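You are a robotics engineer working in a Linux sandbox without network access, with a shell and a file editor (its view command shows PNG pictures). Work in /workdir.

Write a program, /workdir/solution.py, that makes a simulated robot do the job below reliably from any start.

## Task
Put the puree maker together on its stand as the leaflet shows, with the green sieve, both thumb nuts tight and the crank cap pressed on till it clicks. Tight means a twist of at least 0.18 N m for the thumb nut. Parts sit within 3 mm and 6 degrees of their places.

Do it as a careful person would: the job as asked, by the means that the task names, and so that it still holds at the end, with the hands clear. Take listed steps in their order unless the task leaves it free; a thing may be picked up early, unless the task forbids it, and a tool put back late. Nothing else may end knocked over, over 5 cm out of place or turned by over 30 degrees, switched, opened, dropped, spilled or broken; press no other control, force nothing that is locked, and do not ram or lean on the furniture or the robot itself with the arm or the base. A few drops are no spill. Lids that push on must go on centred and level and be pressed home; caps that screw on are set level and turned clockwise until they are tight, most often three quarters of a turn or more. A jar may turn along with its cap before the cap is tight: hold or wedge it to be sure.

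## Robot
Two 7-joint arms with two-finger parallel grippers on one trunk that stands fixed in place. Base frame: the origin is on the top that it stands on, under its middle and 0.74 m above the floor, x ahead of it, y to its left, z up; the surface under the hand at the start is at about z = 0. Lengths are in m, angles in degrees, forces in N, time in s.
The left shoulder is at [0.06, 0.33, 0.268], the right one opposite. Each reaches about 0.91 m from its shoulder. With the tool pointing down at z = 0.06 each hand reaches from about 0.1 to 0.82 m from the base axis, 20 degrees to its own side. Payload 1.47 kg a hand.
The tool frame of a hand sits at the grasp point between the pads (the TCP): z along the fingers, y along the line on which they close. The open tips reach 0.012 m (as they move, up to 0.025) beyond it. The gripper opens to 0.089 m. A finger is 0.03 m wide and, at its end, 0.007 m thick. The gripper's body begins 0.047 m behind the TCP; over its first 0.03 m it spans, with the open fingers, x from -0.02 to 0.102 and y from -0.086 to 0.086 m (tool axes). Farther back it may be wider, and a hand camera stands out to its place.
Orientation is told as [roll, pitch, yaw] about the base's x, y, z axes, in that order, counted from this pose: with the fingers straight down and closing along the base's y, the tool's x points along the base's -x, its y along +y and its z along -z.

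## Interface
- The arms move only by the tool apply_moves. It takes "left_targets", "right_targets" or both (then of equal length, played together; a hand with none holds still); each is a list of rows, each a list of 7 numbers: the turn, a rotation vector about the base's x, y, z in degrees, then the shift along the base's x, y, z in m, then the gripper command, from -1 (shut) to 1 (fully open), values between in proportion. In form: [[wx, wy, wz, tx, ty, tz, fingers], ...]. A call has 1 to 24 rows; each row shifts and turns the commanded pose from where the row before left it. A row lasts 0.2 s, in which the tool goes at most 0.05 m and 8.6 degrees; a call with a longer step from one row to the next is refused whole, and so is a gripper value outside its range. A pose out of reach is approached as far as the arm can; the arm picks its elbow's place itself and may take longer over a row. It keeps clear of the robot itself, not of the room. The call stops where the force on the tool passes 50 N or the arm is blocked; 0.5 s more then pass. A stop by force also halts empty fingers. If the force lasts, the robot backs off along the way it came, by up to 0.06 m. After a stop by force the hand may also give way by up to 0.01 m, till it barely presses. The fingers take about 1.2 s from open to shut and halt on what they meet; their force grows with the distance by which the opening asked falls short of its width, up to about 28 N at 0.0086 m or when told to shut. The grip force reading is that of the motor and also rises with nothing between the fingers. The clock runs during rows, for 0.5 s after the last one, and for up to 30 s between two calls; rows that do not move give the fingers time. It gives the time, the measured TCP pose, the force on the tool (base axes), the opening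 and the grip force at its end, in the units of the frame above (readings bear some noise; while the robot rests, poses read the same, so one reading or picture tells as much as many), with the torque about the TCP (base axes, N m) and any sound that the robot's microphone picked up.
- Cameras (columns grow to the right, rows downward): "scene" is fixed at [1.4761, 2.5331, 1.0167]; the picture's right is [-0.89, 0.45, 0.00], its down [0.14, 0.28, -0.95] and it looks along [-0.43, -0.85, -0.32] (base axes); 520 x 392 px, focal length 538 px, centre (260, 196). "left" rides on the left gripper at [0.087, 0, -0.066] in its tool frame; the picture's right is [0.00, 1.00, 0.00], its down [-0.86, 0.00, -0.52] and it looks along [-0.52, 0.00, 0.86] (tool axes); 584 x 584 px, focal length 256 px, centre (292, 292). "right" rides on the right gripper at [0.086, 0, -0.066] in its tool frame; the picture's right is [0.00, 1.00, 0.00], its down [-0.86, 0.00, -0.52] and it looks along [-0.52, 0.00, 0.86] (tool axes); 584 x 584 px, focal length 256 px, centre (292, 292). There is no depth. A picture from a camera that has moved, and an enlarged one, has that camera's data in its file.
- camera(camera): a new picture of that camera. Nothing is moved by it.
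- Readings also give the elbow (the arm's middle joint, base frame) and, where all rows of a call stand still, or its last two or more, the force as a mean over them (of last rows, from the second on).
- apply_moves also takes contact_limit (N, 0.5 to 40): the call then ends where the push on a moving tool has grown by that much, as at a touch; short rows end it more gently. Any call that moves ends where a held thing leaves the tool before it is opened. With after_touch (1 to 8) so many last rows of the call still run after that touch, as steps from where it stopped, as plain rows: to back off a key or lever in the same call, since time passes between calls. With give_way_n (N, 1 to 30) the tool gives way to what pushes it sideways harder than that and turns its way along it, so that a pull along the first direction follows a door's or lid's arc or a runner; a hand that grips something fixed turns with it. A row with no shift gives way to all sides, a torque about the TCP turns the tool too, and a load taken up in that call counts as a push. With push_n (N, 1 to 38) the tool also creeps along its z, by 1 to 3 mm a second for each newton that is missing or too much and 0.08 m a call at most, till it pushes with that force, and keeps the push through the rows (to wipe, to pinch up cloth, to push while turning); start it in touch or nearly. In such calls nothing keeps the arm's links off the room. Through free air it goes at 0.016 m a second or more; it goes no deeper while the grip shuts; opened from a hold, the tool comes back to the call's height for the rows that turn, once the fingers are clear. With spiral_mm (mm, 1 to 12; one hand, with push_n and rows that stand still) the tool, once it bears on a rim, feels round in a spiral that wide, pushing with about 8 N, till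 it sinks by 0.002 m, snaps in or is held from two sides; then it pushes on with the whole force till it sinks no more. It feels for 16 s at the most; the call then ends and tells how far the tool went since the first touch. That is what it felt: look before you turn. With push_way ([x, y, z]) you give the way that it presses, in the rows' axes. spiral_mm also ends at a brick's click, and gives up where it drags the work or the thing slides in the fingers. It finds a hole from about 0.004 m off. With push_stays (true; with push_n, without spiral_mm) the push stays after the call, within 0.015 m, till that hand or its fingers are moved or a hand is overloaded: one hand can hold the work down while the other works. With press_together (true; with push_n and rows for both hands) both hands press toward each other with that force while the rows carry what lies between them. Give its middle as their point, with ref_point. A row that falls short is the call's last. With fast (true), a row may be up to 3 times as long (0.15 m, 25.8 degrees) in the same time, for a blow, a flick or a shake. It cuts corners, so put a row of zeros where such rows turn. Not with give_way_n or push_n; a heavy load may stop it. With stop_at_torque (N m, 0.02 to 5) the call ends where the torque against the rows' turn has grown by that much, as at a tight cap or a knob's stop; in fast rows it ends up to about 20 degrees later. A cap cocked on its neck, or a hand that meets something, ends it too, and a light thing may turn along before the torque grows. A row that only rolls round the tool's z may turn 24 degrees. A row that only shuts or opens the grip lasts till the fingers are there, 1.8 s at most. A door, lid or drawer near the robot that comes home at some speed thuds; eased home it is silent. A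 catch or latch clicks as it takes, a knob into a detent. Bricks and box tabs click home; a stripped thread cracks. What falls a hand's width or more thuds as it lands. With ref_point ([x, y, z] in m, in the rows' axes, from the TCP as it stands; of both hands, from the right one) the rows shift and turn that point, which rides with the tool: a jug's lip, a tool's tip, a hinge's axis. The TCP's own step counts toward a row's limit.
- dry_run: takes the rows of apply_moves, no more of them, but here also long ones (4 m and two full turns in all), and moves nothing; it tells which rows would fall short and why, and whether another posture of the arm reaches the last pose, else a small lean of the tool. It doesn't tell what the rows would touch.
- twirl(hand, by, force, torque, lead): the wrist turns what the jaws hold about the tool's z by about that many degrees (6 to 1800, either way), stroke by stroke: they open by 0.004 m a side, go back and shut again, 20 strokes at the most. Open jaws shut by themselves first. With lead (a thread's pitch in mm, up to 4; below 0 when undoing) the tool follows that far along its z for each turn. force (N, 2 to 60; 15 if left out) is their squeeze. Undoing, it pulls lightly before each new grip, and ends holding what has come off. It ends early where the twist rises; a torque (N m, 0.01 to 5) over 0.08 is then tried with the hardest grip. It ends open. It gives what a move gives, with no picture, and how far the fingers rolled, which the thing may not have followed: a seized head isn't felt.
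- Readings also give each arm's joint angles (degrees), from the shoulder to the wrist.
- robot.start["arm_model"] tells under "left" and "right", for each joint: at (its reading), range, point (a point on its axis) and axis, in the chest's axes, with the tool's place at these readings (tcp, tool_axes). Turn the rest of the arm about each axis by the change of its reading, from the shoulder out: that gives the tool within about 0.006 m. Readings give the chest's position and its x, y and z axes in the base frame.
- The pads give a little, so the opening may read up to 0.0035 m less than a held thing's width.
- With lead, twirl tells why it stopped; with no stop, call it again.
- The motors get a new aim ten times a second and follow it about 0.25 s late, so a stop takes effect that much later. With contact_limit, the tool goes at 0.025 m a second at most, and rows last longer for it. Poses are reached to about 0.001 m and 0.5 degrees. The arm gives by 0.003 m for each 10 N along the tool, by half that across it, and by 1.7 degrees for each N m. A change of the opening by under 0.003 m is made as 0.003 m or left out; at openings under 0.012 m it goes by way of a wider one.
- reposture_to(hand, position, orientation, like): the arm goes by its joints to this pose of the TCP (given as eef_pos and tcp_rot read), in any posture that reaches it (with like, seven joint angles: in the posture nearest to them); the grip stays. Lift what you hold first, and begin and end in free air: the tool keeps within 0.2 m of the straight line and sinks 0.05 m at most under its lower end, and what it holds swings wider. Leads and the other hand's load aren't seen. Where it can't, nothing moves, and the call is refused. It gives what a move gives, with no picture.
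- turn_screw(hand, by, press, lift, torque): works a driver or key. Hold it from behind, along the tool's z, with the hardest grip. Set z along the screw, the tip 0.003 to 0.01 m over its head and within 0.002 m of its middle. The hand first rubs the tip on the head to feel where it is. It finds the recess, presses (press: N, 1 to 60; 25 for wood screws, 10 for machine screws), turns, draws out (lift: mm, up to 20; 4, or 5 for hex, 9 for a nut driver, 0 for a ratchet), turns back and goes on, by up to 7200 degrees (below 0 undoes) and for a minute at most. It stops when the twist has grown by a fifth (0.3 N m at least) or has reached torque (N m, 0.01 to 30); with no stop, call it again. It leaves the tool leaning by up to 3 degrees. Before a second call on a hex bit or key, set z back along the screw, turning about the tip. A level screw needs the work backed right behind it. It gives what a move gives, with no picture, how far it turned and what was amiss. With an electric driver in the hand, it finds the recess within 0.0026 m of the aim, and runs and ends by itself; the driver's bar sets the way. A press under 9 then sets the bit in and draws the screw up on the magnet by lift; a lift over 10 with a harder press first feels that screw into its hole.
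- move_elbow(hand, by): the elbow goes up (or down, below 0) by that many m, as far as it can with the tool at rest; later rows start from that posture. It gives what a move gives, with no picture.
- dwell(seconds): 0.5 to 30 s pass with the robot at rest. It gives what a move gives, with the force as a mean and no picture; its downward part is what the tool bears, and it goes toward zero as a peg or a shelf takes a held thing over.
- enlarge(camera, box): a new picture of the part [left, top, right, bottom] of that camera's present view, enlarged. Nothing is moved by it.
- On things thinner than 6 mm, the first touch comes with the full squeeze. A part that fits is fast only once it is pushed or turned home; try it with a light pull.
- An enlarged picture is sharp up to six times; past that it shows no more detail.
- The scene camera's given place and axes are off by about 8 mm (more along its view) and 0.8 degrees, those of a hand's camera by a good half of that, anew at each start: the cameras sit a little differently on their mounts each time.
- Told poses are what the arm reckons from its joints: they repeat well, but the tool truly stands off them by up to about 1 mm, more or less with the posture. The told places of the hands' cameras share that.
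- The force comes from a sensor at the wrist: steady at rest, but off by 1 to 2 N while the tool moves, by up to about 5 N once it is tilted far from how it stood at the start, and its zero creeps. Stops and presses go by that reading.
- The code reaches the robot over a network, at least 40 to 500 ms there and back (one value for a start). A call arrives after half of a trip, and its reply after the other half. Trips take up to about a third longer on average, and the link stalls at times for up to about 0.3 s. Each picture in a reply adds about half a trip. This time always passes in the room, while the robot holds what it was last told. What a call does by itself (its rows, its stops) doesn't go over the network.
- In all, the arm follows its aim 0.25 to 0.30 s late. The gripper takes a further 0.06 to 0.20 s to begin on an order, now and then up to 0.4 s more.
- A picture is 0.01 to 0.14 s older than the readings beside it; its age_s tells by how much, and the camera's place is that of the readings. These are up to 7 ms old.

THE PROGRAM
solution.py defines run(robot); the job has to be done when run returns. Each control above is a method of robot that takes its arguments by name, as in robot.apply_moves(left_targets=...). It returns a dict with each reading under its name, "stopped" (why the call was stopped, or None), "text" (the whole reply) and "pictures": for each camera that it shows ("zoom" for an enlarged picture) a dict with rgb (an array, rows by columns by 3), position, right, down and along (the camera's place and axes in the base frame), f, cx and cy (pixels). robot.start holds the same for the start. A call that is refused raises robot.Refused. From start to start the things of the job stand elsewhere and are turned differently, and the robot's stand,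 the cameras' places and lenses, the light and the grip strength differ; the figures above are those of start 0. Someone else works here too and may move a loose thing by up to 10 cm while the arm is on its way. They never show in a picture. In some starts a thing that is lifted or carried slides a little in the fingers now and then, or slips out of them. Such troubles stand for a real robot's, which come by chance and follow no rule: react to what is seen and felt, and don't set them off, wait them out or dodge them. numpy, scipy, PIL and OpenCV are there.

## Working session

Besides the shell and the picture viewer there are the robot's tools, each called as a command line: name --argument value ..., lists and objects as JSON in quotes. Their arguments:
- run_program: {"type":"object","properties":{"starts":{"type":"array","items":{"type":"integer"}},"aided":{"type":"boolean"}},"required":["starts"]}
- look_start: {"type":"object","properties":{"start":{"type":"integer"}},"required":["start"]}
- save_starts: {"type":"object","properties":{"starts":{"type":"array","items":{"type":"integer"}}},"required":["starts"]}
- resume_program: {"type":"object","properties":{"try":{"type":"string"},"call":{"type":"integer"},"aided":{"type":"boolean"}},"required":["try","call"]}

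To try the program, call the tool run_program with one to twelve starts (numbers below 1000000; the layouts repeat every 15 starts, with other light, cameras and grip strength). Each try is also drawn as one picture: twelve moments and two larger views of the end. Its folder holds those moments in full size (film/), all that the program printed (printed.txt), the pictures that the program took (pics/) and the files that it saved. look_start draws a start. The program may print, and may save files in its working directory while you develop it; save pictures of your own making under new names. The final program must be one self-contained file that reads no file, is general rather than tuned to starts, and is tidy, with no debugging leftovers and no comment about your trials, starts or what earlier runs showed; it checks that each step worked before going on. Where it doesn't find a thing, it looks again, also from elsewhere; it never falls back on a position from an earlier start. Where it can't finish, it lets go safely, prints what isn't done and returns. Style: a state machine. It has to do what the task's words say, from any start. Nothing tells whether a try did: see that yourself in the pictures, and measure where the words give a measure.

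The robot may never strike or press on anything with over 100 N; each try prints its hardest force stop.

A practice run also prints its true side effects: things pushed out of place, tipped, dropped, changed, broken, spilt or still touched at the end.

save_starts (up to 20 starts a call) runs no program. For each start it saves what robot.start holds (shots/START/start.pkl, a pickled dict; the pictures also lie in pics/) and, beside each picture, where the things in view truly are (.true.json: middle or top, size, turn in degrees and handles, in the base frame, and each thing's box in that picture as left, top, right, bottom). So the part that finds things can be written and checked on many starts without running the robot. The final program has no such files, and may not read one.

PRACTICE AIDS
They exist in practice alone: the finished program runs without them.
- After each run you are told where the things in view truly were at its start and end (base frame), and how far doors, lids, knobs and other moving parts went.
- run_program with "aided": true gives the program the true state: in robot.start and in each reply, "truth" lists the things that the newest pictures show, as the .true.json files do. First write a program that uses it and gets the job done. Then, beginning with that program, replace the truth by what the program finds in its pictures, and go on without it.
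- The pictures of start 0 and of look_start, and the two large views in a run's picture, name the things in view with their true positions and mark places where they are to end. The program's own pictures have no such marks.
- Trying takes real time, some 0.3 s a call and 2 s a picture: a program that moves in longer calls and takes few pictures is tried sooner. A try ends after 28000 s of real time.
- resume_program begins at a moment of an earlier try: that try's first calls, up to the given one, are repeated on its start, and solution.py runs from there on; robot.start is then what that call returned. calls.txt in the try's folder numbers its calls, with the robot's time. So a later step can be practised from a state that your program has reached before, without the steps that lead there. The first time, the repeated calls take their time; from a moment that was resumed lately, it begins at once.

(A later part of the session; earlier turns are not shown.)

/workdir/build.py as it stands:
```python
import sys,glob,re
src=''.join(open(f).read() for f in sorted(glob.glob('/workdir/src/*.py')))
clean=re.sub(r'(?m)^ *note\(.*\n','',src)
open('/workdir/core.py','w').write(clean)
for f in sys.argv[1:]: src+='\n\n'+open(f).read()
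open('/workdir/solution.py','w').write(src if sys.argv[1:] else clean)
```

```bash
cd /workdir && cat src/d_view.py
```

```text
# ---------------------------------------------------------------- seeing

WOOD = np.array([147.0, 110.0, 74.5], np.float32)
CUBE = np.array([(x, y, z) for x in (0, 1) for y in (0, 1) for z in (0, 1)])
BALL = np.concatenate([arc(np.cos(a), np.sin(a), rad(np.arange(0, 360, 30))) for a in rad([-60, -30, 0, 30, 60])])
NEARBY = 0.035
PLANAR = (0.01, 0.01, 1e-6, 1e-6, 1e-6, 0.3)
MAST = np.array([(0, 0, z, 0.045) for z in np.arange(0, 0.6, 0.04)])


def ramp(x, zero, one):
    return np.clip((x - zero) / (one - zero), 0, 1)


def tip_depth(width):
    """How far the fingertips reach beyond the TCP at an opening."""
    return np.interp(width, [0, 0.011, 0.027, 0.045, 0.068, 0.089], [0.0247, 0.0253, 0.0252, 0.0238, 0.0197, 0.0124])


def gripper_boxes(width):
    """The fingers and the body as boxes (lowest and highest corner) in the tool frame."""
    w, tip = width / 2, tip_depth(width)
    finger = np.array([[(-0.015, w, -0.05), (0.015, w + 0.007, tip)],
                       [(-0.015, w, -0.05), (0.015, w + 0.013, tip - 0.009)],
                       [(-0.017, w, -0.05), (0.017, w + 0.03, tip - 0.038)],
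                       [(-0.02, w, -0.06), (0.02, w + 0.046, tip - 0.052)]])
    body = [[(-0.03, -0.052, -0.085), (0.03, 0.052, -0.047)]]
    return np.concatenate([finger, np.sort(finger * (1, -1, 1), 1), body])


def told_pose(picture):
    axes = np.c_[picture["right"], picture["down"], picture["along"]]
    return Pose(picture["position"], Rotation.from_matrix(axes).as_matrix())


class View:
    """One picture of a hand camera, with the spheres (x, y, z, radius) that the arms filled then."""

    def __init__(self, picture, hand, limbs):
        self.told = told_pose(picture)
        self.f, self.centre = picture["f"], np.array([picture["cx"], picture["cy"]]) - 0.5
        self.raw = cv2.GaussianBlur(np.asarray(picture["rgb"], np.float32), (0, 0), 0.8)
        self.hand, self.tool, self.width, self.limbs = hand, hand.pose, hand.width, limbs

    @property
    def camera(self):
        return self.told @ self.hand.mount

    def pixels(self, local):
        return self.centre + self.f * local[..., :2] / np.maximum(local[..., 2:], 0.004)

    def project(self, points):
        return self.pixels(self.camera.inverse()(points))

    def sample(self, image, pixels):
        pixels = pixels.astype(np.float32)
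        return cv2.remap(image, pixels[..., 0], pixels[..., 1], cv2.INTER_LINEAR)

    def cover(self, mask, points, margin=2):
        """Clear the mask where the convex hull of the points shows."""
        pixels = self.project(points).clip(-20000, 20000)
        hull = cv2.convexHull(np.round(pixels).astype(np.int32))
        cv2.fillConvexPoly(mask, hull, 0)
        cv2.polylines(mask, [hull], True, 0, 2 * margin)

    def open_part(self):
        """A mask of the pixels that the gripper does not hide."""
        mask = np.ones(self.raw.shape[:2], np.float32)
        for low, high in gripper_boxes(self.width):
            self.cover(mask, self.tool(low + CUBE * (high - low)), 4)
        return mask

    def open_table(self):
        """A mask of the pixels that no part of the robot hides."""
        mask = self.open_part()
        mask[:2], mask[-2:], mask[:, :2], mask[:, -2:] = 0, 0, 0, 0
        for sphere in np.r_[self.limbs, MAST]:
            if self.camera.inverse()(sphere[:3])[2] > sphere[3] + 0.03:
                self.cover(mask, sphere[:3] + sphere[3] * BALL)
        return mask

    @cached_property
    def colours(self):
        """How much each pixel belongs to each class of colour."""
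        rgb = self.raw * self.hand.gain
        log, light = np.log(rgb + 8), rgb.mean(2)
        a, b = log[..., 0] - log[..., 1], log[..., 2] - log[..., 1]
        found = {
            "yellow": ramp(b, -0.65, -0.9) * ramp(a, -0.2, -0.05),
            "red": ramp(a, 0.42, 0.6),
            "green": ramp(a, -0.1, -0.3) * ramp(b, -0.15, -0.23),
            "mint": ramp(a, -0.11, -0.19) * ramp(b, -0.25, -0.17) * ramp(b, 0.1, 0.02) * ramp(light, 55, 75),
            "blue": ramp(b - a, 0.2, 0.4) * ramp(b, 0.05, 0.12)}
        plain = 1 - np.max(list(found.values()), 0)
        warm = ramp(a - b, 0.2, 0.45)
        found["dark"] = plain * np.maximum((1 - warm) * ramp(light, 105, 80), ramp(light, 55, 40))
        found["light"] = plain * (1 - warm) * ramp(light, 80, 105)
        found["wood"] = plain * warm * ramp(light, 40, 55)
        return found

    def edges(self, shape, local, reach, mask):
        """Search across the shape's visible edges, the shape standing at `local` in the camera frame.

        Gives the model points, the edge pixels, their normals, and where an edge was found.
        """
        points, normals = local(shape.points), shape.normals @ local.R.T
        facing = -(unit(points) * normals).sum(1)
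        pixels = self.pixels(points)
        along = unit(self.pixels(points + 1e-4 * np.cross(local.R[:, 2], normals)) - pixels)
        across = along[:, ::-1] * (1, -1)
        across *= np.sign(((self.pixels(points + 1e-4 * normals) - pixels) * across).sum(1))[:, None]
        span = np.clip(reach * self.f / np.median(points[:, 2]), 3, 60)
        steps = np.arange(-span - 1, span + 1.1, 0.5)
        usable = (shape.sides[:, 0] * facing > -0.03) & (self.sample(mask, pixels[None])[0] > 0.99)
        lines = pixels[:, None] + across[:, None] * steps[:, None]
        colours = sum(self.sample(self.raw, lines + k * along[:, None]) for k in (-1.5, 0, 1.5)) / 3
        profile = (colours * self.hand.gain * shape.tones[:, None]).sum(2)
        clear = self.sample(mask, lines) > 0.99
        drop = (profile[:, :-4] - profile[:, 4:]) * clear[:, :-4] * clear[:, 4:]
        steps, rows = steps[2:-2], np.arange(len(points))
        best = np.argmax(drop * np.exp(-0.5 * (steps / span) ** 2), 1).clip(1, len(steps) - 2)
        a, b, c = (drop[rows, best + k] for k in (-1, 0, 1))
        offset = steps[best] + 0.5 * np.clip((c - a) / np.maximum(2 * (2 * b - a - c), 1e-6), -1, 1)
        strong = b > np.minimum(5, 1.5 + 0.05 * colours.mean((1, 2)))
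        return shape.points[usable], (pixels + across * offset[:, None])[usable], across[usable], strong[usable]


def fit(shape, views, place, spread, reaches):
    """Fit the parameters x of place(x, view), the shape's pose in that view's camera frame.

    They start at 0 with the given spread.  Gives them, and the share of the edges that agree.
    """
    x, spread = np.zeros(len(spread)), np.array(spread)
    masks = [view.open_part() for view in views]
    for reach in reaches:
        found = [view.edges(shape, place(x, view), reach, mask) for view, mask in zip(views, masks)]
        strong = np.concatenate([edges[3] for edges in found])
        if strong.sum() < 10:
            return x, 0.0
        scale = np.concatenate([np.full(len(edges[0]), place(x, view).p[2] / view.f)
                                for view, edges in zip(views, found)])

        def misses(x):
            return scale * np.concatenate([((view.pixels(place(x, view)(points)) - at) * normals).sum(1)
                                           for view, (points, at, normals, _) in zip(views, found)])

        noise = np.maximum(0.5 * scale, 0.0001)
        for _ in range(4):
            miss = misses(x)
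            slope = np.stack([(misses(x + 1e-3 * step) - miss) / 1e-3 for step in np.diag(spread)], 1)
            weight = strong / noise ** 2 / (1 + (miss / np.maximum(noise, reach / 4)) ** 2) ** 2
            weight *= 30 * len(views) / strong.sum()
            x = x - spread * np.linalg.solve(slope.T * weight @ slope + np.eye(len(x)),
                                             slope.T * weight @ miss + x / spread)
    return x, np.mean(strong & (abs(misses(x)) < 3 * noise + 0.0001))


def nudge(x):
    """The pose given by a shift and a rotation vector."""
    return Pose(x[:3], rotmat(x[3:6]))


def locate(shape, views, guess, spread=PLANAR, reaches=(0.006, 0.003, 0.0015, 0.0007, 0.0005)):
    """A shape's pose near a guess, and the share of its edges that agree."""
    spread = np.array(spread) * (1, 1, 1, 1, 1, 1 if shape.repeat else 1e-6)
    found = []
    for start in (guess @ spin for spin in shape.spins):
        x, quality = fit(shape, views, lambda x, view: view.camera.inverse() @ start @ nudge(x), spread, reaches)
        found.append((start @ nudge(x), quality))
    return max(found, key=lambda item: item[1])


def match(shape, rests, views, masks, middle, half, cell=None):
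    """The best score, pose and rest of a shape lying on the table within a square about a point.

    Only in a small square is it known from where the views see it, so that its sides count.
    """
    cell, middle = cell or shape.cell, middle * (1, 1, 0)
    steps = np.arange(-half - shape.radius - 0.03, half + shape.radius + 0.03, cell)
    grid = np.stack(np.broadcast_arrays(middle[0] + steps, middle[1] + steps[:, None], shape.level), -1)
    plans = np.array([view.sample((view.colours[shape.colour] - view.colours["wood"]) * mask, view.project(grid))
                      for view, mask in zip(views, masks)])
    rows, columns = np.nonzero(plans.max(0) > 0.5)
    best = 0.0, Pose(), rests[0]
    if not len(rows):
        return best
    pad = int(shape.radius / cell) + 6
    part = np.s_[max(rows.min() - pad, 0):rows.max() + pad, max(columns.min() - pad, 0):columns.max() + pad]
    allowed = (abs(grid[part] - middle)[..., :2] <= half).all(2)
    eyes = [view.camera.p - middle if half <= NEARBY else 10 * UP for view in views]
    for rest in rests:
        for yaw in shape.yaws(rest, cell):
            pose = Pose.level(0, 0, 0, yaw) @ rest.pose
            scores = allowed * np.mean([
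                cv2.filter2D(plan[part], -1, shape.template(pose, eye, cell), borderType=cv2.BORDER_CONSTANT)
                for plan, eye in zip(plans, eyes)], 0)
            if scores.max() > best[0]:
                best = scores.max(), pose.shifted(grid[part].reshape(-1, 3)[scores.argmax()] * (1, 1, 0)), rest
    return best
```

run_program --starts '[100,101,102,103,104,105,106,107,108,109,110,111]' --aided false

```text
start 100: the program ran to its end; ended at 767 s after 315 calls; force stops 0; side effects: none; picture: runs/023_start100/film.png
truly, at the start (base frame, m): puree bowl middle [0.281, 0.401, 0.026], turned 26.0 degrees; puree hopper middle [0.517, 0.293, 0.025], turned -24.0 degrees; fine sieve middle [0.603, 0.534, 0.009], turned 86.0 degrees; puree paddle middle [0.177, 0.114, 0.045], turned -31.0 degrees; bridge bar middle [0.167, -0.182, 0.008], turned -13.0 degrees; puree crank middle [0.384, 0.035, 0.02], turned 77.0 degrees; thumb nut middle [0.347, 0.101, 0.009], turned 102.0 degrees; thumb nut middle [0.087, -0.066, 0.009], turned 85.0 degrees; crank cap middle [0.232, -0.035, 0.01], turned 179.0 degrees; leaflet middle [0.607, -0.016, 0.133], turned -130.0 degrees; coarse sieve middle [0.661, 0.421, 0.009], turned -135.0 degrees
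truly, at the end (base frame, m): puree bowl middle [0.308, 0.196, 0.038], turned -20.0 degrees; puree hopper middle [0.308, 0.195, 0.093], turned 45.0 degrees; fine sieve middle [0.307, 0.194, 0.08], turned 41.0 degrees; puree paddle middle [0.308, 0.193, 0.118], turned -15.0 degrees; bridge bar middle [0.308, 0.195, 0.126], turned 45.0 degrees; puree crank middle [0.282, 0.202, 0.156], turned 165.0 degrees; thumb nut middle [0.368, 0.255, 0.134], turned 91.0 degrees; thumb nut middle [0.247, 0.134, 0.134], turned -11.0 degrees; crank cap middle [0.308, 0.195, 0.16], turned -153.0 degrees
The puree maker is assembled.

start 101: the program ran to its end; ended at 896 s after 376 calls; force stops 0; side effects: none; picture: runs/023_start101/film.png
truly, at the start (base frame, m): puree bowl middle [0.434, 0.118, 0.026], turned -147.0 degrees; puree hopper middle [0.546, 0.264, 0.025], turned -131.0 degrees; fine sieve middle [0.345, 0.397, 0.009], turned 51.0 degrees; puree paddle middle [0.331, 0.02, 0.044], turned 34.0 degrees; bridge bar middle [0.024, 0.139, 0.008], turned -22.0 degrees; puree crank middle [0.138, 0.062, 0.02], turned -151.0 degrees; thumb nut middle [0.19, 0.287, 0.009], turned -158.0 degrees; leaflet middle [0.609, 0.007, 0.133], turned -127.0 degrees; coarse sieve middle [0.661, 0.421, 0.009], turned -135.0 degrees
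truly, at the end (base frame, m): puree bowl middle [0.306, 0.195, 0.038], turned -131.0 degrees; puree hopper middle [0.307, 0.195, 0.093], turned 45.0 degrees; fine sieve middle [0.307, 0.195, 0.08], turned 7.0 degrees; puree paddle middle [0.309, 0.196, 0.118], turned 105.0 degrees; bridge bar middle [0.308, 0.194, 0.126], turned 45.0 degrees; puree crank middle [0.282, 0.2, 0.157], turned 165.0 degrees; thumb nut middle [0.247, 0.134, 0.134], turned 83.0 degrees; crank cap middle [0.308, 0.194, 0.16], turned -111.0 degrees
The puree maker is assembled.

start 102: the program ran to its end; ended at 834 s after 376 calls; force stops 0; side effects: none; picture: runs/023_start102/film.png
truly, at the start (base frame, m): puree bowl middle [0.171, -0.224, 0.026], turned -139.0 degrees; puree hopper middle [0.277, -0.023, 0.025], turned 75.0 degrees; fine sieve middle [0.091, -0.11, 0.009], turned -56.0 degrees; puree paddle middle [0.488, -0.23, 0.044], turned 4.0 degrees; bridge bar middle [0.382, -0.445, 0.008], turned 128.0 degrees; puree crank middle [0.597, -0.309, 0.02], turned 166.0 degrees; thumb nut middle [0.415, -0.159, 0.009], turned -42.0 degrees; thumb nut middle [0.311, -0.312, 0.009], turned 122.0 degrees; crank cap middle [0.697, -0.269, 0.01], turned 32.0 degrees; leaflet middle [0.569, 0.013, 0.133], turned -44.0 degrees
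truly, at the end (base frame, m): puree bowl middle [0.302, -0.187, 0.038], turned -109.0 degrees; puree hopper middle [0.3, -0.187, 0.093], turned 135.0 degrees; fine sieve middle [0.3, -0.187, 0.08], turned -117.0 degrees; puree paddle middle [0.302, -0.186, 0.118], turned 77.0 degrees; bridge bar middle [0.3, -0.187, 0.126], turned 135.0 degrees; puree crank middle [0.293, -0.212, 0.156], turned -104.0 degrees; thumb nut middle [0.24, -0.127, 0.134], turned -73.0 degrees; thumb nut middle [0.361, -0.248, 0.134], turned 16.0 degrees; crank cap middle [0.3, -0.187, 0.16], turned 62.0 degrees
The puree maker is assembled.

start 103: the program ran to its end; ended at 770 s after 288 calls; force stops 0; side effects: none; picture: runs/023_start103/film.png
truly, at the start (base frame, m): puree bowl middle [0.093, 0.167, 0.026], turned 174.0 degrees; puree hopper middle [0.353, 0.301, 0.025], turned -87.0 degrees; fine sieve middle [0.213, 0.404, 0.009], turned 91.0 degrees; puree paddle middle [0.312, -0.139, 0.044], turned 149.0 degrees; bridge bar middle [0.179, -0.118, 0.008], turned 80.0 degrees; puree crank middle [0.396, 0.124, 0.02], turned -33.0 degrees; thumb nut middle [0.077, -0.087, 0.009], turned -70.0 degrees; thumb nut middle [0.46, -0.139, 0.009], turned -78.0 degrees; crank cap middle [0.394, -0.303, 0.01], turned 91.0 degrees; leaflet middle [0.572, 0.185, 0.133], turned -89.0 degrees; stoneware crock middle [0.6, -0.345, 0.043], turned -90.0 degrees
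truly, at the end (base frame, m): puree bowl middle [0.232, 0.105, 0.038], turned 156.0 degrees; puree hopper middle [0.231, 0.104, 0.093], turned -90.0 degrees; fine sieve middle [0.231, 0.104, 0.08], turned 76.0 degrees; puree paddle middle [0.231, 0.107, 0.118], turned 151.0 degrees; bridge bar middle [0.231, 0.105, 0.126], turned 90.0 degrees; puree crank middle [0.208, 0.092, 0.156], turned -150.0 degrees; thumb nut middle [0.23, 0.19, 0.134], turned -101.0 degrees; thumb nut middle [0.23, 0.02, 0.134], turned -71.0 degrees; crank cap middle [0.231, 0.105, 0.16], turned -177.0 degrees
The puree maker is assembled.

start 104: the program ran to its end; ended at 1012 s after 387 calls; force stops 0; side effects: none; picture: runs/023_start104/film.png
truly, at the start (base frame, m): puree bowl middle [0.375, 0.413, 0.026], turned -156.0 degrees; puree hopper middle [0.551, 0.262, 0.025], turned -132.0 degrees; fine sieve middle [0.46, 0.523, 0.009], turned -10.0 degrees; puree paddle middle [0.181, -0.155, 0.044], turned -133.0 degrees; bridge bar middle [0.117, -0.024, 0.008], turned 43.0 degrees; puree crank middle [0.325, 0.041, 0.02], turned -63.0 degrees; thumb nut middle [0.264, 0.306, 0.009], turned 9.0 degrees; thumb nut middle [0.397, 0.134, 0.009], turned 10.0 degrees; leaflet middle [0.555, -0.033, 0.133], turned -129.0 degrees
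truly, at the end (base frame, m): puree bowl middle [0.309, 0.194, 0.038], turned 160.0 degrees; puree hopper middle [0.308, 0.194, 0.093], turned 45.0 degrees; fine sieve middle [0.308, 0.195, 0.08], turned -69.0 degrees; puree paddle middle [0.305, 0.195, 0.118], turned -136.0 degrees; bridge bar middle [0.308, 0.194, 0.126], turned 45.0 degrees; puree crank middle [0.282, 0.201, 0.156], turned 165.0 degrees; thumb nut middle [0.247, 0.134, 0.134], turned 33.0 degrees; thumb nut middle [0.368, 0.255, 0.134], turned 110.0 degrees; crank cap middle [0.308, 0.195, 0.16], turned -35.0 degrees
The puree maker is assembled.

start 105: the program ran to its end; ended at 1067 s after 461 calls; force stops 1, the hardest at 50 N; side effects: none; picture: runs/023_start105/film.png
truly, at the start (base frame, m): puree bowl middle [0.314, 0.38, 0.026], turned -173.0 degrees; puree hopper middle [0.495, 0.289, 0.025], turned -141.0 degrees; fine sieve middle [0.417, 0.519, 0.009], turned -38.0 degrees; puree paddle middle [0.209, 0.256, 0.044], turned 144.0 degrees; bridge bar middle [0.276, -0.131, 0.008], turned -47.0 degrees; puree crank middle [0.057, 0.093, 0.02], turned 144.0 degrees; thumb nut middle [0.299, 0.061, 0.009], turned -39.0 degrees; thumb nut middle [0.175, 0.153, 0.009], turned -40.0 degrees; leaflet middle [0.555, -0.036, 0.133], turned -141.0 degrees; coarse sieve middle [0.661, 0.421, 0.009], turned -135.0 degrees
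truly, at the end (base frame, m): puree bowl middle [0.309, 0.195, 0.038], turned 126.0 degrees; puree hopper middle [0.308, 0.195, 0.093], turned -135.0 degrees; fine sieve middle [0.307, 0.195, 0.08], turned -97.0 degrees; puree paddle middle [0.308, 0.193, 0.118], turned -14.0 degrees; bridge bar middle [0.307, 0.194, 0.126], turned 45.0 degrees; puree crank middle [0.282, 0.201, 0.156], turned 166.0 degrees; thumb nut middle [0.247, 0.134, 0.134], turned -159.0 degrees; crank cap middle [0.307, 0.195, 0.16], turned 22.0 degrees
The paddle slipped out of the fingers.
The puree maker is assembled.

start 106: the program ran to its end; ended at 850 s after 369 calls; force stops 0; side effects: none; picture: runs/023_start106/film.png
truly, at the start (base frame, m): puree bowl middle [0.104, -0.128, 0.026], turned 87.0 degrees; puree hopper middle [0.287, -0.029, 0.025], turned -115.0 degrees; fine sieve middle [0.223, -0.292, 0.009], turned 65.0 degrees; puree paddle middle [0.456, -0.222, 0.044], turned -158.0 degrees; bridge bar middle [0.459, -0.451, 0.008], turned -79.0 degrees; puree crank middle [0.539, -0.302, 0.02], turned -128.0 degrees; thumb nut middle [0.633, -0.351, 0.009], turned 162.0 degrees; thumb nut middle [0.445, -0.075, 0.009], turned -76.0 degrees; crank cap middle [0.395, -0.135, 0.01], turned 54.0 degrees; leaflet middle [0.503, 0.08, 0.133], turned -45.0 degrees
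truly, at the end (base frame, m): puree bowl middle [0.302, -0.186, 0.038], turned 45.0 degrees; puree hopper middle [0.3, -0.187, 0.093], turned -45.0 degrees; fine sieve middle [0.3, -0.187, 0.08], turned 79.0 degrees; puree paddle middle [0.298, -0.186, 0.118], turned -164.0 degrees; bridge bar middle [0.3, -0.188, 0.126], turned -45.0 degrees; puree crank middle [0.293, -0.213, 0.156], turned -104.0 degrees; thumb nut middle [0.361, -0.247, 0.134], turned 166.0 degrees; thumb nut middle [0.24, -0.127, 0.134], turned -131.0 degrees; crank cap middle [0.3, -0.187, 0.16], turned 55.0 degrees
The bridge bar slipped out of the fingers.
The puree maker is assembled.

start 107: the program ran to its end; ended at 835 s after 333 calls; force stops 0; side effects: none; picture: runs/023_start107/film.png
truly, at the start (base frame, m): puree bowl middle [0.337, 0.438, 0.026], turned -8.0 degrees; puree hopper middle [0.526, 0.31, 0.025], turned -124.0 degrees; fine sieve middle [0.473, 0.505, 0.009], turned -8.0 degrees; puree paddle middle [0.266, 0.02, 0.044], turned 32.0 degrees; bridge bar middle [0.093, 0.021, 0.008], turned -44.0 degrees; puree crank middle [0.159, 0.17, 0.02], turned -155.0 degrees; thumb nut middle [0.282, -0.165, 0.009], turned 80.0 degrees; thumb nut middle [0.353, 0.048, 0.009], turned 89.0 degrees; crank cap middle [0.398, 0.098, 0.01], turned 150.0 degrees; leaflet middle [0.628, 0.006, 0.133], turned -139.0 degrees
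truly, at the end (base frame, m): puree bowl middle [0.309, 0.193, 0.038], turned -68.0 degrees; puree hopper middle [0.308, 0.195, 0.093], turned 45.0 degrees; fine sieve middle [0.307, 0.195, 0.08], turned -53.0 degrees; puree paddle middle [0.308, 0.192, 0.118], turned -15.0 degrees; bridge bar middle [0.307, 0.195, 0.126], turned 45.0 degrees; puree crank middle [0.282, 0.201, 0.156], turned 165.0 degrees; thumb nut middle [0.368, 0.255, 0.134], turned 91.0 degrees; thumb nut middle [0.247, 0.134, 0.134], turned 75.0 degrees; crank cap middle [0.307, 0.194, 0.16], turned 165.0 degrees
The puree maker is assembled.

start 108: the program ran to its end; ended at 875 s after 345 calls; force stops 0; side effects: none; picture: runs/023_start108/film.png
truly, at the start (base frame, m): puree bowl middle [0.196, 0.412, 0.026], turned -168.0 degrees; puree hopper middle [0.374, 0.412, 0.025], turned -89.0 degrees; fine sieve middle [0.08, 0.591, 0.009], turned -35.0 degrees; puree paddle middle [0.401, 0.241, 0.044], turned -13.0 degrees; bridge bar middle [0.052, 0.168, 0.008], turned 38.0 degrees; puree crank middle [0.277, -0.106, 0.02], turned 47.0 degrees; thumb nut middle [0.364, 0.164, 0.009], turned -13.0 degrees; thumb nut middle [0.274, 0.066, 0.009], turned 15.0 degrees; crank cap middle [0.136, 0.028, 0.01], turned -124.0 degrees; leaflet middle [0.589, 0.151, 0.133], turned -94.0 degrees; coarse sieve middle [0.32, 0.615, 0.009], turned -90.0 degrees
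truly, at the end (base frame, m): puree bowl middle [0.231, 0.204, 0.038], turned 147.0 degrees; puree hopper middle [0.23, 0.204, 0.093], turned -90.0 degrees; fine sieve middle [0.23, 0.205, 0.08], turned -109.0 degrees; puree paddle middle [0.232, 0.204, 0.118], turned 30.0 degrees; bridge bar middle [0.231, 0.205, 0.126], turned 90.0 degrees; puree crank middle [0.208, 0.191, 0.156], turned -150.0 degrees; thumb nut middle [0.23, 0.29, 0.134], turned -49.0 degrees; thumb nut middle [0.23, 0.12, 0.134], turned -23.0 degrees; crank cap middle [0.231, 0.205, 0.16], turned -78.0 degrees
The puree maker is assembled.

start 109: the program ran to its end; ended at 832 s after 365 calls; force stops 0; side effects: none; picture: runs/023_start109/film.png
truly, at the start (base frame, m): puree bowl middle [0.36, -0.065, 0.026], turned -165.0 degrees; puree hopper middle [0.238, 0.072, 0.025], turned -44.0 degrees; fine sieve middle [0.099, -0.165, 0.009], turned -111.0 degrees; puree paddle middle [0.435, -0.308, 0.044], turned 172.0 degrees; bridge bar middle [0.303, -0.456, 0.008], turned 157.0 degrees; puree crank middle [0.478, -0.434, 0.02], turned -26.0 degrees; thumb nut middle [0.177, -0.297, 0.009], turned -109.0 degrees; thumb nut middle [0.541, -0.199, 0.009], turned -16.0 degrees; crank cap middle [0.586, -0.225, 0.01], turned 162.0 degrees; leaflet middle [0.547, 0.043, 0.133], turned -49.0 degrees
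truly, at the end (base frame, m): puree bowl middle [0.299, -0.188, 0.038], turned 164.0 degrees; puree hopper middle [0.301, -0.187, 0.093], turned 135.0 degrees; fine sieve middle [0.301, -0.187, 0.08], turned -80.0 degrees; puree paddle middle [0.299, -0.186, 0.118], turned -164.0 degrees; bridge bar middle [0.3, -0.187, 0.126], turned 135.0 degrees; puree crank middle [0.295, -0.213, 0.157], turned -101.0 degrees; thumb nut middle [0.24, -0.127, 0.134], turned -115.0 degrees; thumb nut middle [0.361, -0.248, 0.134], turned -43.0 degrees; crank cap middle [0.301, -0.187, 0.16], turned 176.0 degrees
The bridge bar slipped out of the fingers.
The puree maker is assembled.

start 110: the program ran to its end; ended at 974 s after 397 calls; force stops 0; side effects: none; picture: runs/023_start110/film.png
truly, at the start (base frame, m): puree bowl middle [0.439, 0.361, 0.026], turned -140.0 degrees; puree hopper middle [0.543, 0.266, 0.025], turned -133.0 degrees; fine sieve middle [0.511, 0.506, 0.009], turned -92.0 degrees; puree paddle middle [0.244, 0.034, 0.044], turned -21.0 degrees; bridge bar middle [0.171, -0.088, 0.008], turned 142.0 degrees; puree crank middle [0.097, 0.141, 0.02], turned 90.0 degrees; thumb nut middle [0.314, 0.321, 0.009], turned 1.0 degrees; thumb nut middle [0.428, 0.185, 0.009], turned 124.0 degrees; crank cap middle [0.331, 0.095, 0.01], turned -166.0 degrees; leaflet middle [0.556, 0.007, 0.133], turned -135.0 degrees; coarse sieve middle [0.661, 0.421, 0.009], turned -135.0 degrees
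truly, at the end (base frame, m): puree bowl middle [0.308, 0.196, 0.038], turned 146.0 degrees; puree hopper middle [0.308, 0.196, 0.093], turned 45.0 degrees; fine sieve middle [0.307, 0.195, 0.08], turned -138.0 degrees; puree paddle middle [0.307, 0.193, 0.118], turned -15.0 degrees; bridge bar middle [0.307, 0.195, 0.126], turned -135.0 degrees; puree crank middle [0.281, 0.202, 0.156], turned 164.0 degrees; thumb nut middle [0.247, 0.134, 0.134], turned -44.0 degrees; crank cap middle [0.307, 0.195, 0.16], turned -122.0 degrees
The puree maker is assembled.

start 111: the program ran to its end; ended at 867 s after 358 calls; force stops 0; side effects: none; picture: runs/023_start111/film.png
truly, at the start (base frame, m): puree bowl middle [0.395, -0.084, 0.026], turned -130.0 degrees; puree hopper middle [0.238, 0.05, 0.025], turned 146.0 degrees; fine sieve middle [0.004, -0.141, 0.009], turned 23.0 degrees; puree paddle middle [0.49, -0.166, 0.044], turned -110.0 degrees; bridge bar middle [0.354, -0.421, 0.008], turned 13.0 degrees; puree crank middle [0.627, -0.266, 0.02], turned -166.0 degrees; thumb nut middle [0.195, -0.234, 0.009], turned -29.0 degrees; thumb nut middle [0.483, -0.327, 0.009], turned 166.0 degrees; crank cap middle [0.52, -0.466, 0.01], turned -74.0 degrees; leaflet middle [0.535, 0.082, 0.133], turned -39.0 degrees
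truly, at the end (base frame, m): puree bowl middle [0.301, -0.188, 0.038], turned -160.0 degrees; puree hopper middle [0.3, -0.188, 0.093], turned -45.0 degrees; fine sieve middle [0.3, -0.188, 0.08], turned -71.0 degrees; puree paddle middle [0.299, -0.186, 0.118], turned -165.0 degrees; bridge bar middle [0.301, -0.188, 0.126], turned 135.0 degrees; puree crank middle [0.294, -0.213, 0.156], turned -105.0 degrees; thumb nut middle [0.24, -0.127, 0.134], turned -27.0 degrees; thumb nut middle [0.361, -0.247, 0.134], turned 128.0 degrees; crank cap middle [0.301, -0.188, 0.16], turned -33.0 degrees
The crank slipped out of the fingers.
The crank cap slipped out of the fingers.
The puree maker is assembled.
```

```bash
cd /workdir && ls runs/023_start105 && grep -n -i -E "stop|force" runs/023_start105/calls.txt | head -20; head -5 runs/023_start105/calls.txt
```

```text
calls.txt
film
film.png
pics
printed.txt
solution.py
1 1.3 s apply_moves
2 2.3 s apply_moves
3 4.6 s reposture_to
4 7.4 s reposture_to
5 11.4 s reposture_to
```

View /workdir/runs/023_start105/film.png

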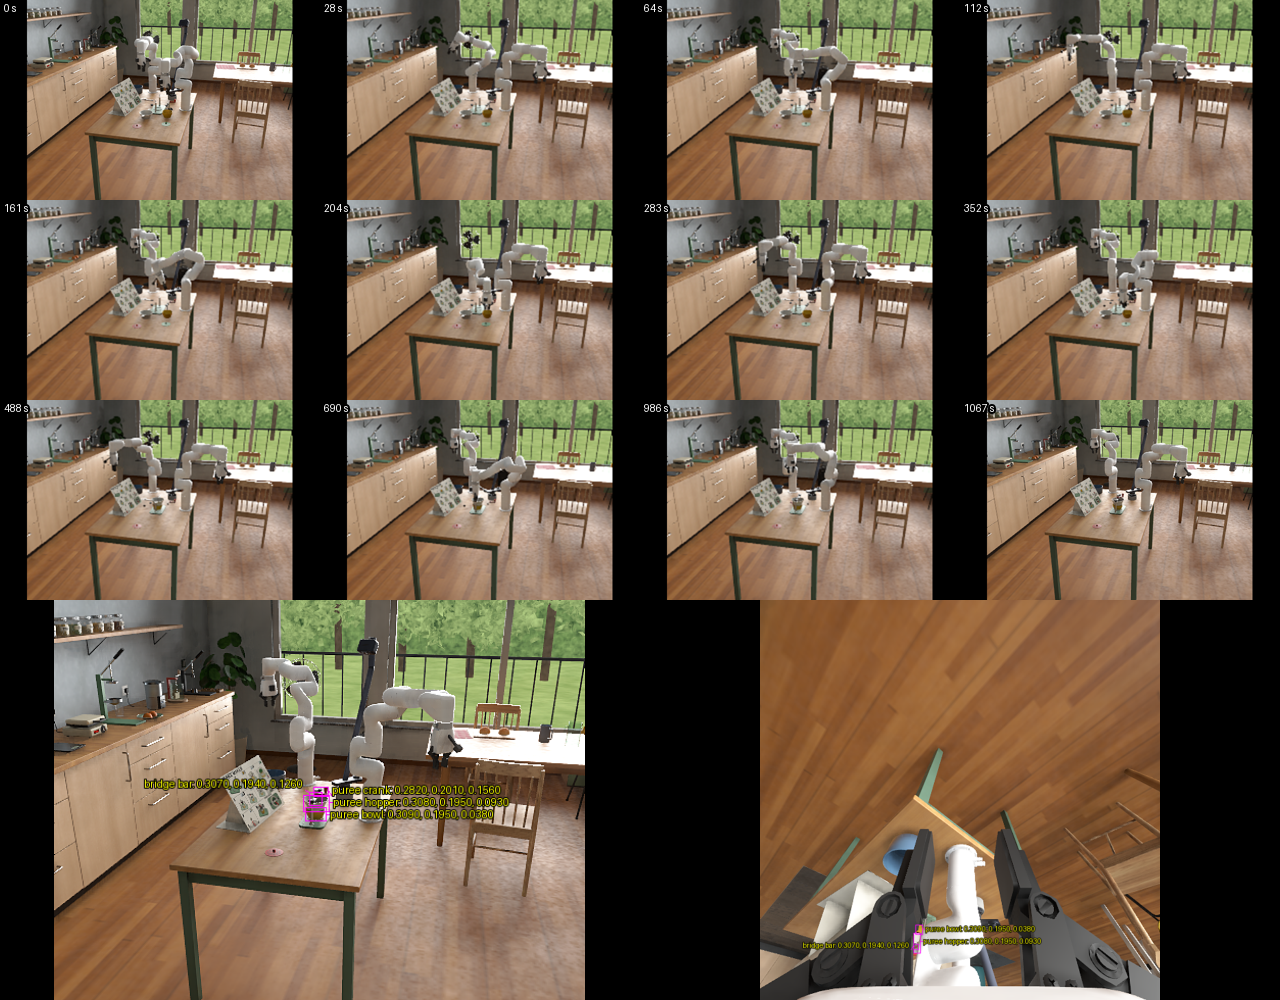

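```bash
cd /workdir && cat runs/023_start105/printed.txt; ls runs/023_start105/pics | wc -l; ls runs/023_start105/pics | tail -8; awk '{print $1":"$2":"$4}' runs/023_start105/calls.txt | sed 's/apply_moves/m/;s/reposture_to/R/;s/dry_run/d/;s/enlarge/E/;s/camera/C/' | tr '\n' ' '; cat t_dev.py
```

```text
The paddle slipped out of the fingers.
The puree maker is assembled.
216
493_zoom.json
493_zoom.png
496_zoom.json
496_zoom.png
499_zoom.json
499_zoom.png
506_zoom.json
506_zoom.png
1:1.3:m 2:2.3:m 3:4.6:R 4:7.4:R 5:11.4:R 6:11.6:C 7:13.8:R 8:14.1:C 9:16.2:R 10:16.5:C 11:18.7:R 12:21.3:R 13:25.6:R 14:27.8:R 15:28.0:C 16:30.2:R 17:30.4:C 18:32.8:R 19:33.0:C 20:37.6:R 21:38.7:m 22:39.0:E 23:41.9:m 24:42.1:E 25:45.3:m 26:45.5:E 27:48.4:m 28:48.7:E 29:49.5:d 30:51.2:m 31:53.9:R 32:55.7:R 33:58.4:R 34:61.4:R 35:64.3:R 36:65.5:m 37:65.8:E 38:69.0:m 39:69.2:E 40:72.5:m 41:72.7:E 42:75.8:m 43:76.1:E 44:96.4:d 45:98.0:m 46:100.8:R 47:104.5:R 48:109.4:R 49:112.0:R 50:114.8:R 51:116.6:R 52:119.2:m 53:119.4:C 54:120.2:d 55:125.6:R 56:126.6:m 57:126.8:C 58:127.5:d 59:131.4:R 60:134.2:R 61:136.1:R 62:138.9:R 63:141.7:R 64:144.3:m 65:144.5:C 66:145.2:d 67:145.7:d 68:147.7:m 69:147.9:E 70:152.0:m 71:153.2:m 72:153.5:E 73:155.2:m 74:156.4:m 75:156.7:E 76:157.4:d 77:159.4:m 78:161.0:m 79:161.2:d 80:162.8:m 81:163.1:C 82:167.2:R 83:167.4:E 84:170.3:R 85:170.5:E 86:173.6:R 87:173.8:E 88:178.8:R 89:183.7:R 90:186.5:R 91:189.2:R 92:192.0:R 93:193.8:m 94:194.0:C 95:194.8:d 96:195.4:d 97:195.6:d 98:195.9:d 99:196.1:d 100:198.2:m 101:198.4:E 102:202.6:m 103:203.9:m 104:204.1:E 105:205.9:m 106:207.1:m 107:207.3:E 108:208.2:d 109:208.4:d 110:208.7:d 111:208.9:d 112:215.3:m 113:217.5:m 114:217.8:E 115:219.2:m 116:220.4:m 117:222.6:m 118:223.8:m 119:224.1:E 120:226.1:d 121:228.1:m 122:230.7:R 123:234.0:R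 124:235.9:R 125:238.0:R 126:240.2:m 127:240.5:C 128:243.7:R 129:244.7:m 130:244.9:C 131:245.7:d 132:246.1:d 133:248.3:m 134:248.5:E 135:252.7:m 136:253.9:m 137:254.1:E 138:255.9:m 139:257.1:m 140:257.3:E 141:257.9:d 142:261.3:m 143:261.5:E 144:262.7:m 145:264.5:m 146:265.9:m 147:267.1:m 148:267.3:E 149:269.0:d 150:271.2:m 151:273.9:R 152:276.7:R 153:279.5:R 154:282.7:R 155:285.5:R 156:287.7:m 157:287.9:C 158:288.6:d 159:289.2:d 160:291.4:m 161:291.6:E 162:295.8:m 163:297.1:m 164:298.1:m 165:299.4:m 166:300.9:d 167:303.3:m 168:306.9:R 169:307.9:m 170:308.2:C 171:309.0:d 172:309.5:d 173:311.7:m 174:311.9:E 175:316.1:m 176:317.3:m 177:317.5:E 178:319.3:m 179:320.5:m 180:320.8:E 181:321.4:d 182:326.3:m 183:326.6:E 184:327.9:m 185:329.7:m 186:331.1:m 187:332.3:m 188:332.6:E 189:333.4:d 190:335.6:m 191:338.4:R 192:341.0:R 193:343.6:R 194:346.0:R 195:347.8:m 196:348.1:C 197:349.3:d 198:349.8:d 199:351.8:m 200:352.0:E 201:356.2:m 202:357.4:m 203:357.6:E 204:359.3:m 205:360.5:m 206:360.8:E 207:361.4:d 208:366.9:m 209:367.9:m 210:368.2:E 211:369.5:m 212:371.4:m 213:372.8:m 214:374.0:m 215:374.2:E 216:374.7:d 217:376.7:m 218:382.0:R 219:383.0:m 220:383.2:C 221:383.7:d 222:384.3:d 223:386.3:m 224:386.5:E 225:390.6:m 226:391.8:m 227:392.1:E 228:393.8:m 229:395.2:m 230:395.4:E 231:396.2:d 232:400.4:m 233:400.6:E 234:402.4:m 235:405.3:m 236:406.7:m 237:407.9:m 238:408.1:E 239:409.2:d 240:411.0:m 241:414.5:R 242:415.7:m 243:415.9:C 244:416.9:d 245:417.4:d 246:419.4:m 247:419.7:E 248:423.8:m 249:425.0:m 250:425.3:E 251:427.0:m 252:428.2:m 253:428.5:E 254:429.0:d 255:433.2:m 256:433.4:E 257:435.2:m 258:437.4:m 259:439.0:m 260:440.3:m 261:440.6:E 262:441.7:d 263:443.5:m 264:445.3:R 265:448.7:R 266:453.1:R 267:455.2:R 268:457.3:R 269:458.7:m 270:459.0:C 271:459.7:d 272:460.3:d 273:462.3:m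 274:462.5:E 275:466.7:m 276:467.9:m 277:468.1:E 278:469.9:m 279:471.1:m 280:471.3:E 281:472.2:d 282:476.8:m 283:477.0:E 284:478.5:m 285:480.8:m 286:482.2:m 287:483.4:m 288:483.6:E 289:484.0:d 290:485.6:m 291:487.7:R 292:489.8:R 293:492.6:R 294:494.7:R 295:498.0:R 296:499.6:m 297:499.8:C 298:500.5:d 299:501.1:d 300:503.3:m 301:503.5:E 302:507.6:m 303:508.8:m 304:509.1:E 305:510.8:m 306:512.0:m 307:512.3:E 308:513.1:d 309:518.5:m 310:518.7:E 311:520.4:m 312:523.9:m 313:525.5:m 314:526.7:m 315:526.9:E 316:527.5:d 317:529.1:m 318:531.6:R 319:533.0:m 320:533.3:C 321:534.0:d 322:534.6:d 323:536.8:m 324:537.0:E 325:541.2:m 326:542.4:m 327:542.6:E 328:544.4:m 329:545.6:m 330:545.9:E 331:546.8:d 332:551.2:m 333:551.4:E 334:553.0:m 335:554.5:m 336:561.1:m 337:562.3:m 338:627.6:twirl 339:689.9:twirl 340:715.4:twirl 341:716.9:m 342:718.1:m 343:718.4:E 344:719.1:d 345:720.7:m 346:722.4:R 347:724.8:R 348:727.9:R 349:730.1:R 350:732.6:R 351:734.8:m 352:735.1:C 353:735.6:d 354:736.3:d 355:738.5:m 356:738.7:E 357:742.9:m 358:744.1:m 359:744.4:E 360:746.1:m 361:747.3:m 362:747.6:E 363:748.5:d 364:752.3:m 365:752.5:E 366:753.7:m 367:755.3:m 368:758.1:m 369:759.4:m 370:823.9:twirl 371:887.3:twirl 372:933.0:twirl 373:934.5:m 374:935.7:m 375:936.0:E 376:938.7:d 377:940.5:m 378:942.9:R 379:944.3:R 380:945.7:m 381:945.9:C 382:946.5:d 383:947.1:d 384:949.1:m 385:949.3:E 386:953.5:m 387:954.7:m 388:954.9:E 389:956.7:m 390:957.9:m 391:958.1:E 392:958.9:d 393:962.3:m 394:962.5:E 395:963.6:m 396:965.4:m 397:967.0:m 398:968.4:m 399:968.6:E 400:969.0:d 401:971.2:m 402:972.7:R 403:975.0:R 404:978.3:R 405:981.3:R 406:983.4:R 407:985.8:m 408:986.0:C 409:986.5:d 410:987.0:d 411:989.2:m 412:989.4:E 413:993.6:m 414:994.8:m 415:995.0:E 416:996.5:m 417:997.8:m 418:998.0:E 419:998.7:d 420:1002.9:m 421:1003.1:E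 422:1004.4:m 423:1007.0:m 424:1008.4:m 425:1009.6:m 426:1009.9:E 427:1010.5:d 428:1012.1:m 429:1013.9:R 430:1016.5:R 431:1020.7:R 432:1023.8:R 433:1026.0:R 434:1028.2:R 435:1029.1:m 436:1029.4:C 437:1029.8:d 438:1030.6:d 439:1033.6:m 440:1033.9:E 441:1038.1:m 442:1039.3:m 443:1039.5:E 444:1041.3:m 445:1042.5:m 446:1042.7:E 447:1043.5:d 448:1047.5:m 449:1047.7:E 450:1049.0:m 451:1050.6:m 452:1053.8:m 453:1054.8:m 454:1056.6:m 455:1057.8:m 456:1058.1:E 457:1058.5:d 458:1060.0:m 459:1062.9:R 460:1064.8:R 461:1066.9:R import pickle as _pk, os as _os
_LOG=open('log.txt','w'); _N=[0]; _JOB=[None]; _T=[0]
def _fmt(a):
    if isinstance(a,np.ndarray): return '['+' '.join(_fmt(x) for x in a.ravel().tolist())+']'
    if isinstance(a,(float,np.floating)): return f'{a:.4f}' if 0<abs(a)<0.1 and abs(a*1e4-round(a*1e4))<1e-6 else f'{a:.1f}' if abs(a)>1 else f'{a:.2f}'
    if isinstance(a,(list,tuple)): return '('+', '.join(_fmt(x) for x in a)+')'
    return str(a)
def note(*a):
    a=['touched' if isinstance(x,str) and 'as much as was asked' in x else x for x in a]
    print(f'{_T[0]:.0f}s c{_C[0]} v{_N[0]}',*[_fmt(x) for x in a],file=_LOG,flush=True)
_C=[0]
class _Proxy:
    def __init__(s,r): s._r=r; s.start=r.start; s.Refused=r.Refused; s.truth=None
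    def __getattr__(s,n):
        f=getattr(s._r,n)
        def g(**k):
            _C[0]+=1
            try: r=f(**k)
            except s.Refused as e: note('REFUSED',n,str(e)[:200]); raise
            if 't' in r: _T[0]=r['t']
            if 'truth' in r: s.truth=r['truth']
            if r.get('pictures'): s.pic=next(iter(r['pictures'].values()))
            extra={k:v for k,v in r.items() if not k.startswith(('left_','right_','chest','stopped')) and 'joints allow' not in k and 'stops so far' not in k and 'hardest press' not in k and 'times; it' not in k and k not in('t','text','stopped','pictures','truth','taken')}
            if n not in('dry_run',) and (extra or (r.get('stopped') and 'as much as was asked' not in r['stopped'])): note('   *',n,(r.get('stopped') or '')[:140],str(extra)[:260])
            if n=='dry_run' and 'short' in r['text']: note('   * dry',r['text'][:160])
            return r
        return g
_look=Hand.look
def _look2(self,points=None,margin=0.008):
    v=_look(self,points,margin); _N[0]+=1; j=_JOB[0]
    _os.makedirs('v',exist_ok=True); pic=dict(self.robot.pic); cv2.imwrite(f'v/{_N[0]:03d}.png',pic.pop('rgb')[...,::-1])
    P=lambda p:None if p is None else (p.p,p.R)
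    import sys; fn=[sys._getframe(i).f_code.co_name for i in(1,2)]
    _pk.dump(dict(pic=pic,side=self.side,tool=P(self.pose),width=self.width,limbs=v.limbs,mount=P(self.mount),gain=self.gain,stand=P(self.stand),truth=self.robot.truth,fn=fn,
        step=j.todo[0].name if j.todo else None,held=P(j.held),things={t.name:(P(t.pose),0) for t in j.scene.things},leaflet=P(j.scene.leaflet),goal=P(j.plan.goal) if j.plan else None),open(f'v/{_N[0]:03d}.pkl','wb'))
    return v
Hand.look=_look2
def run(robot):
    _JOB[0]=Job(_Proxy(robot))
    _JOB[0].run(); note('end')
```

```bash
cd /workdir && python3 - <<'E'
import cv2,glob,numpy as np,os
ims=[]
for s in range(100,112):
    d=f'runs/023_start{s}'
    calls=[l.split() for l in open(d+'/calls.txt')]
    z=sorted(glob.glob(d+'/pics/*_zoom.png'))
    # the last whole-camera picture of either hand before the cap
    c=sorted(glob.glob(d+'/pics/*_left.png')+glob.glob(d+'/pics/*_right.png'))
    im=cv2.resize(cv2.imread(c[-1]),(400,400)); cv2.putText(im,str(s),(5,20),0,.7,(0,255,255),2); ims.append(im)
cv2.imwrite('tmp/a.png',np.vstack([np.hstack(ims[i:i+4]) for i in (0,4,8)]))
E
python3 build.py t_dev.py
```

```text
(no output)
```

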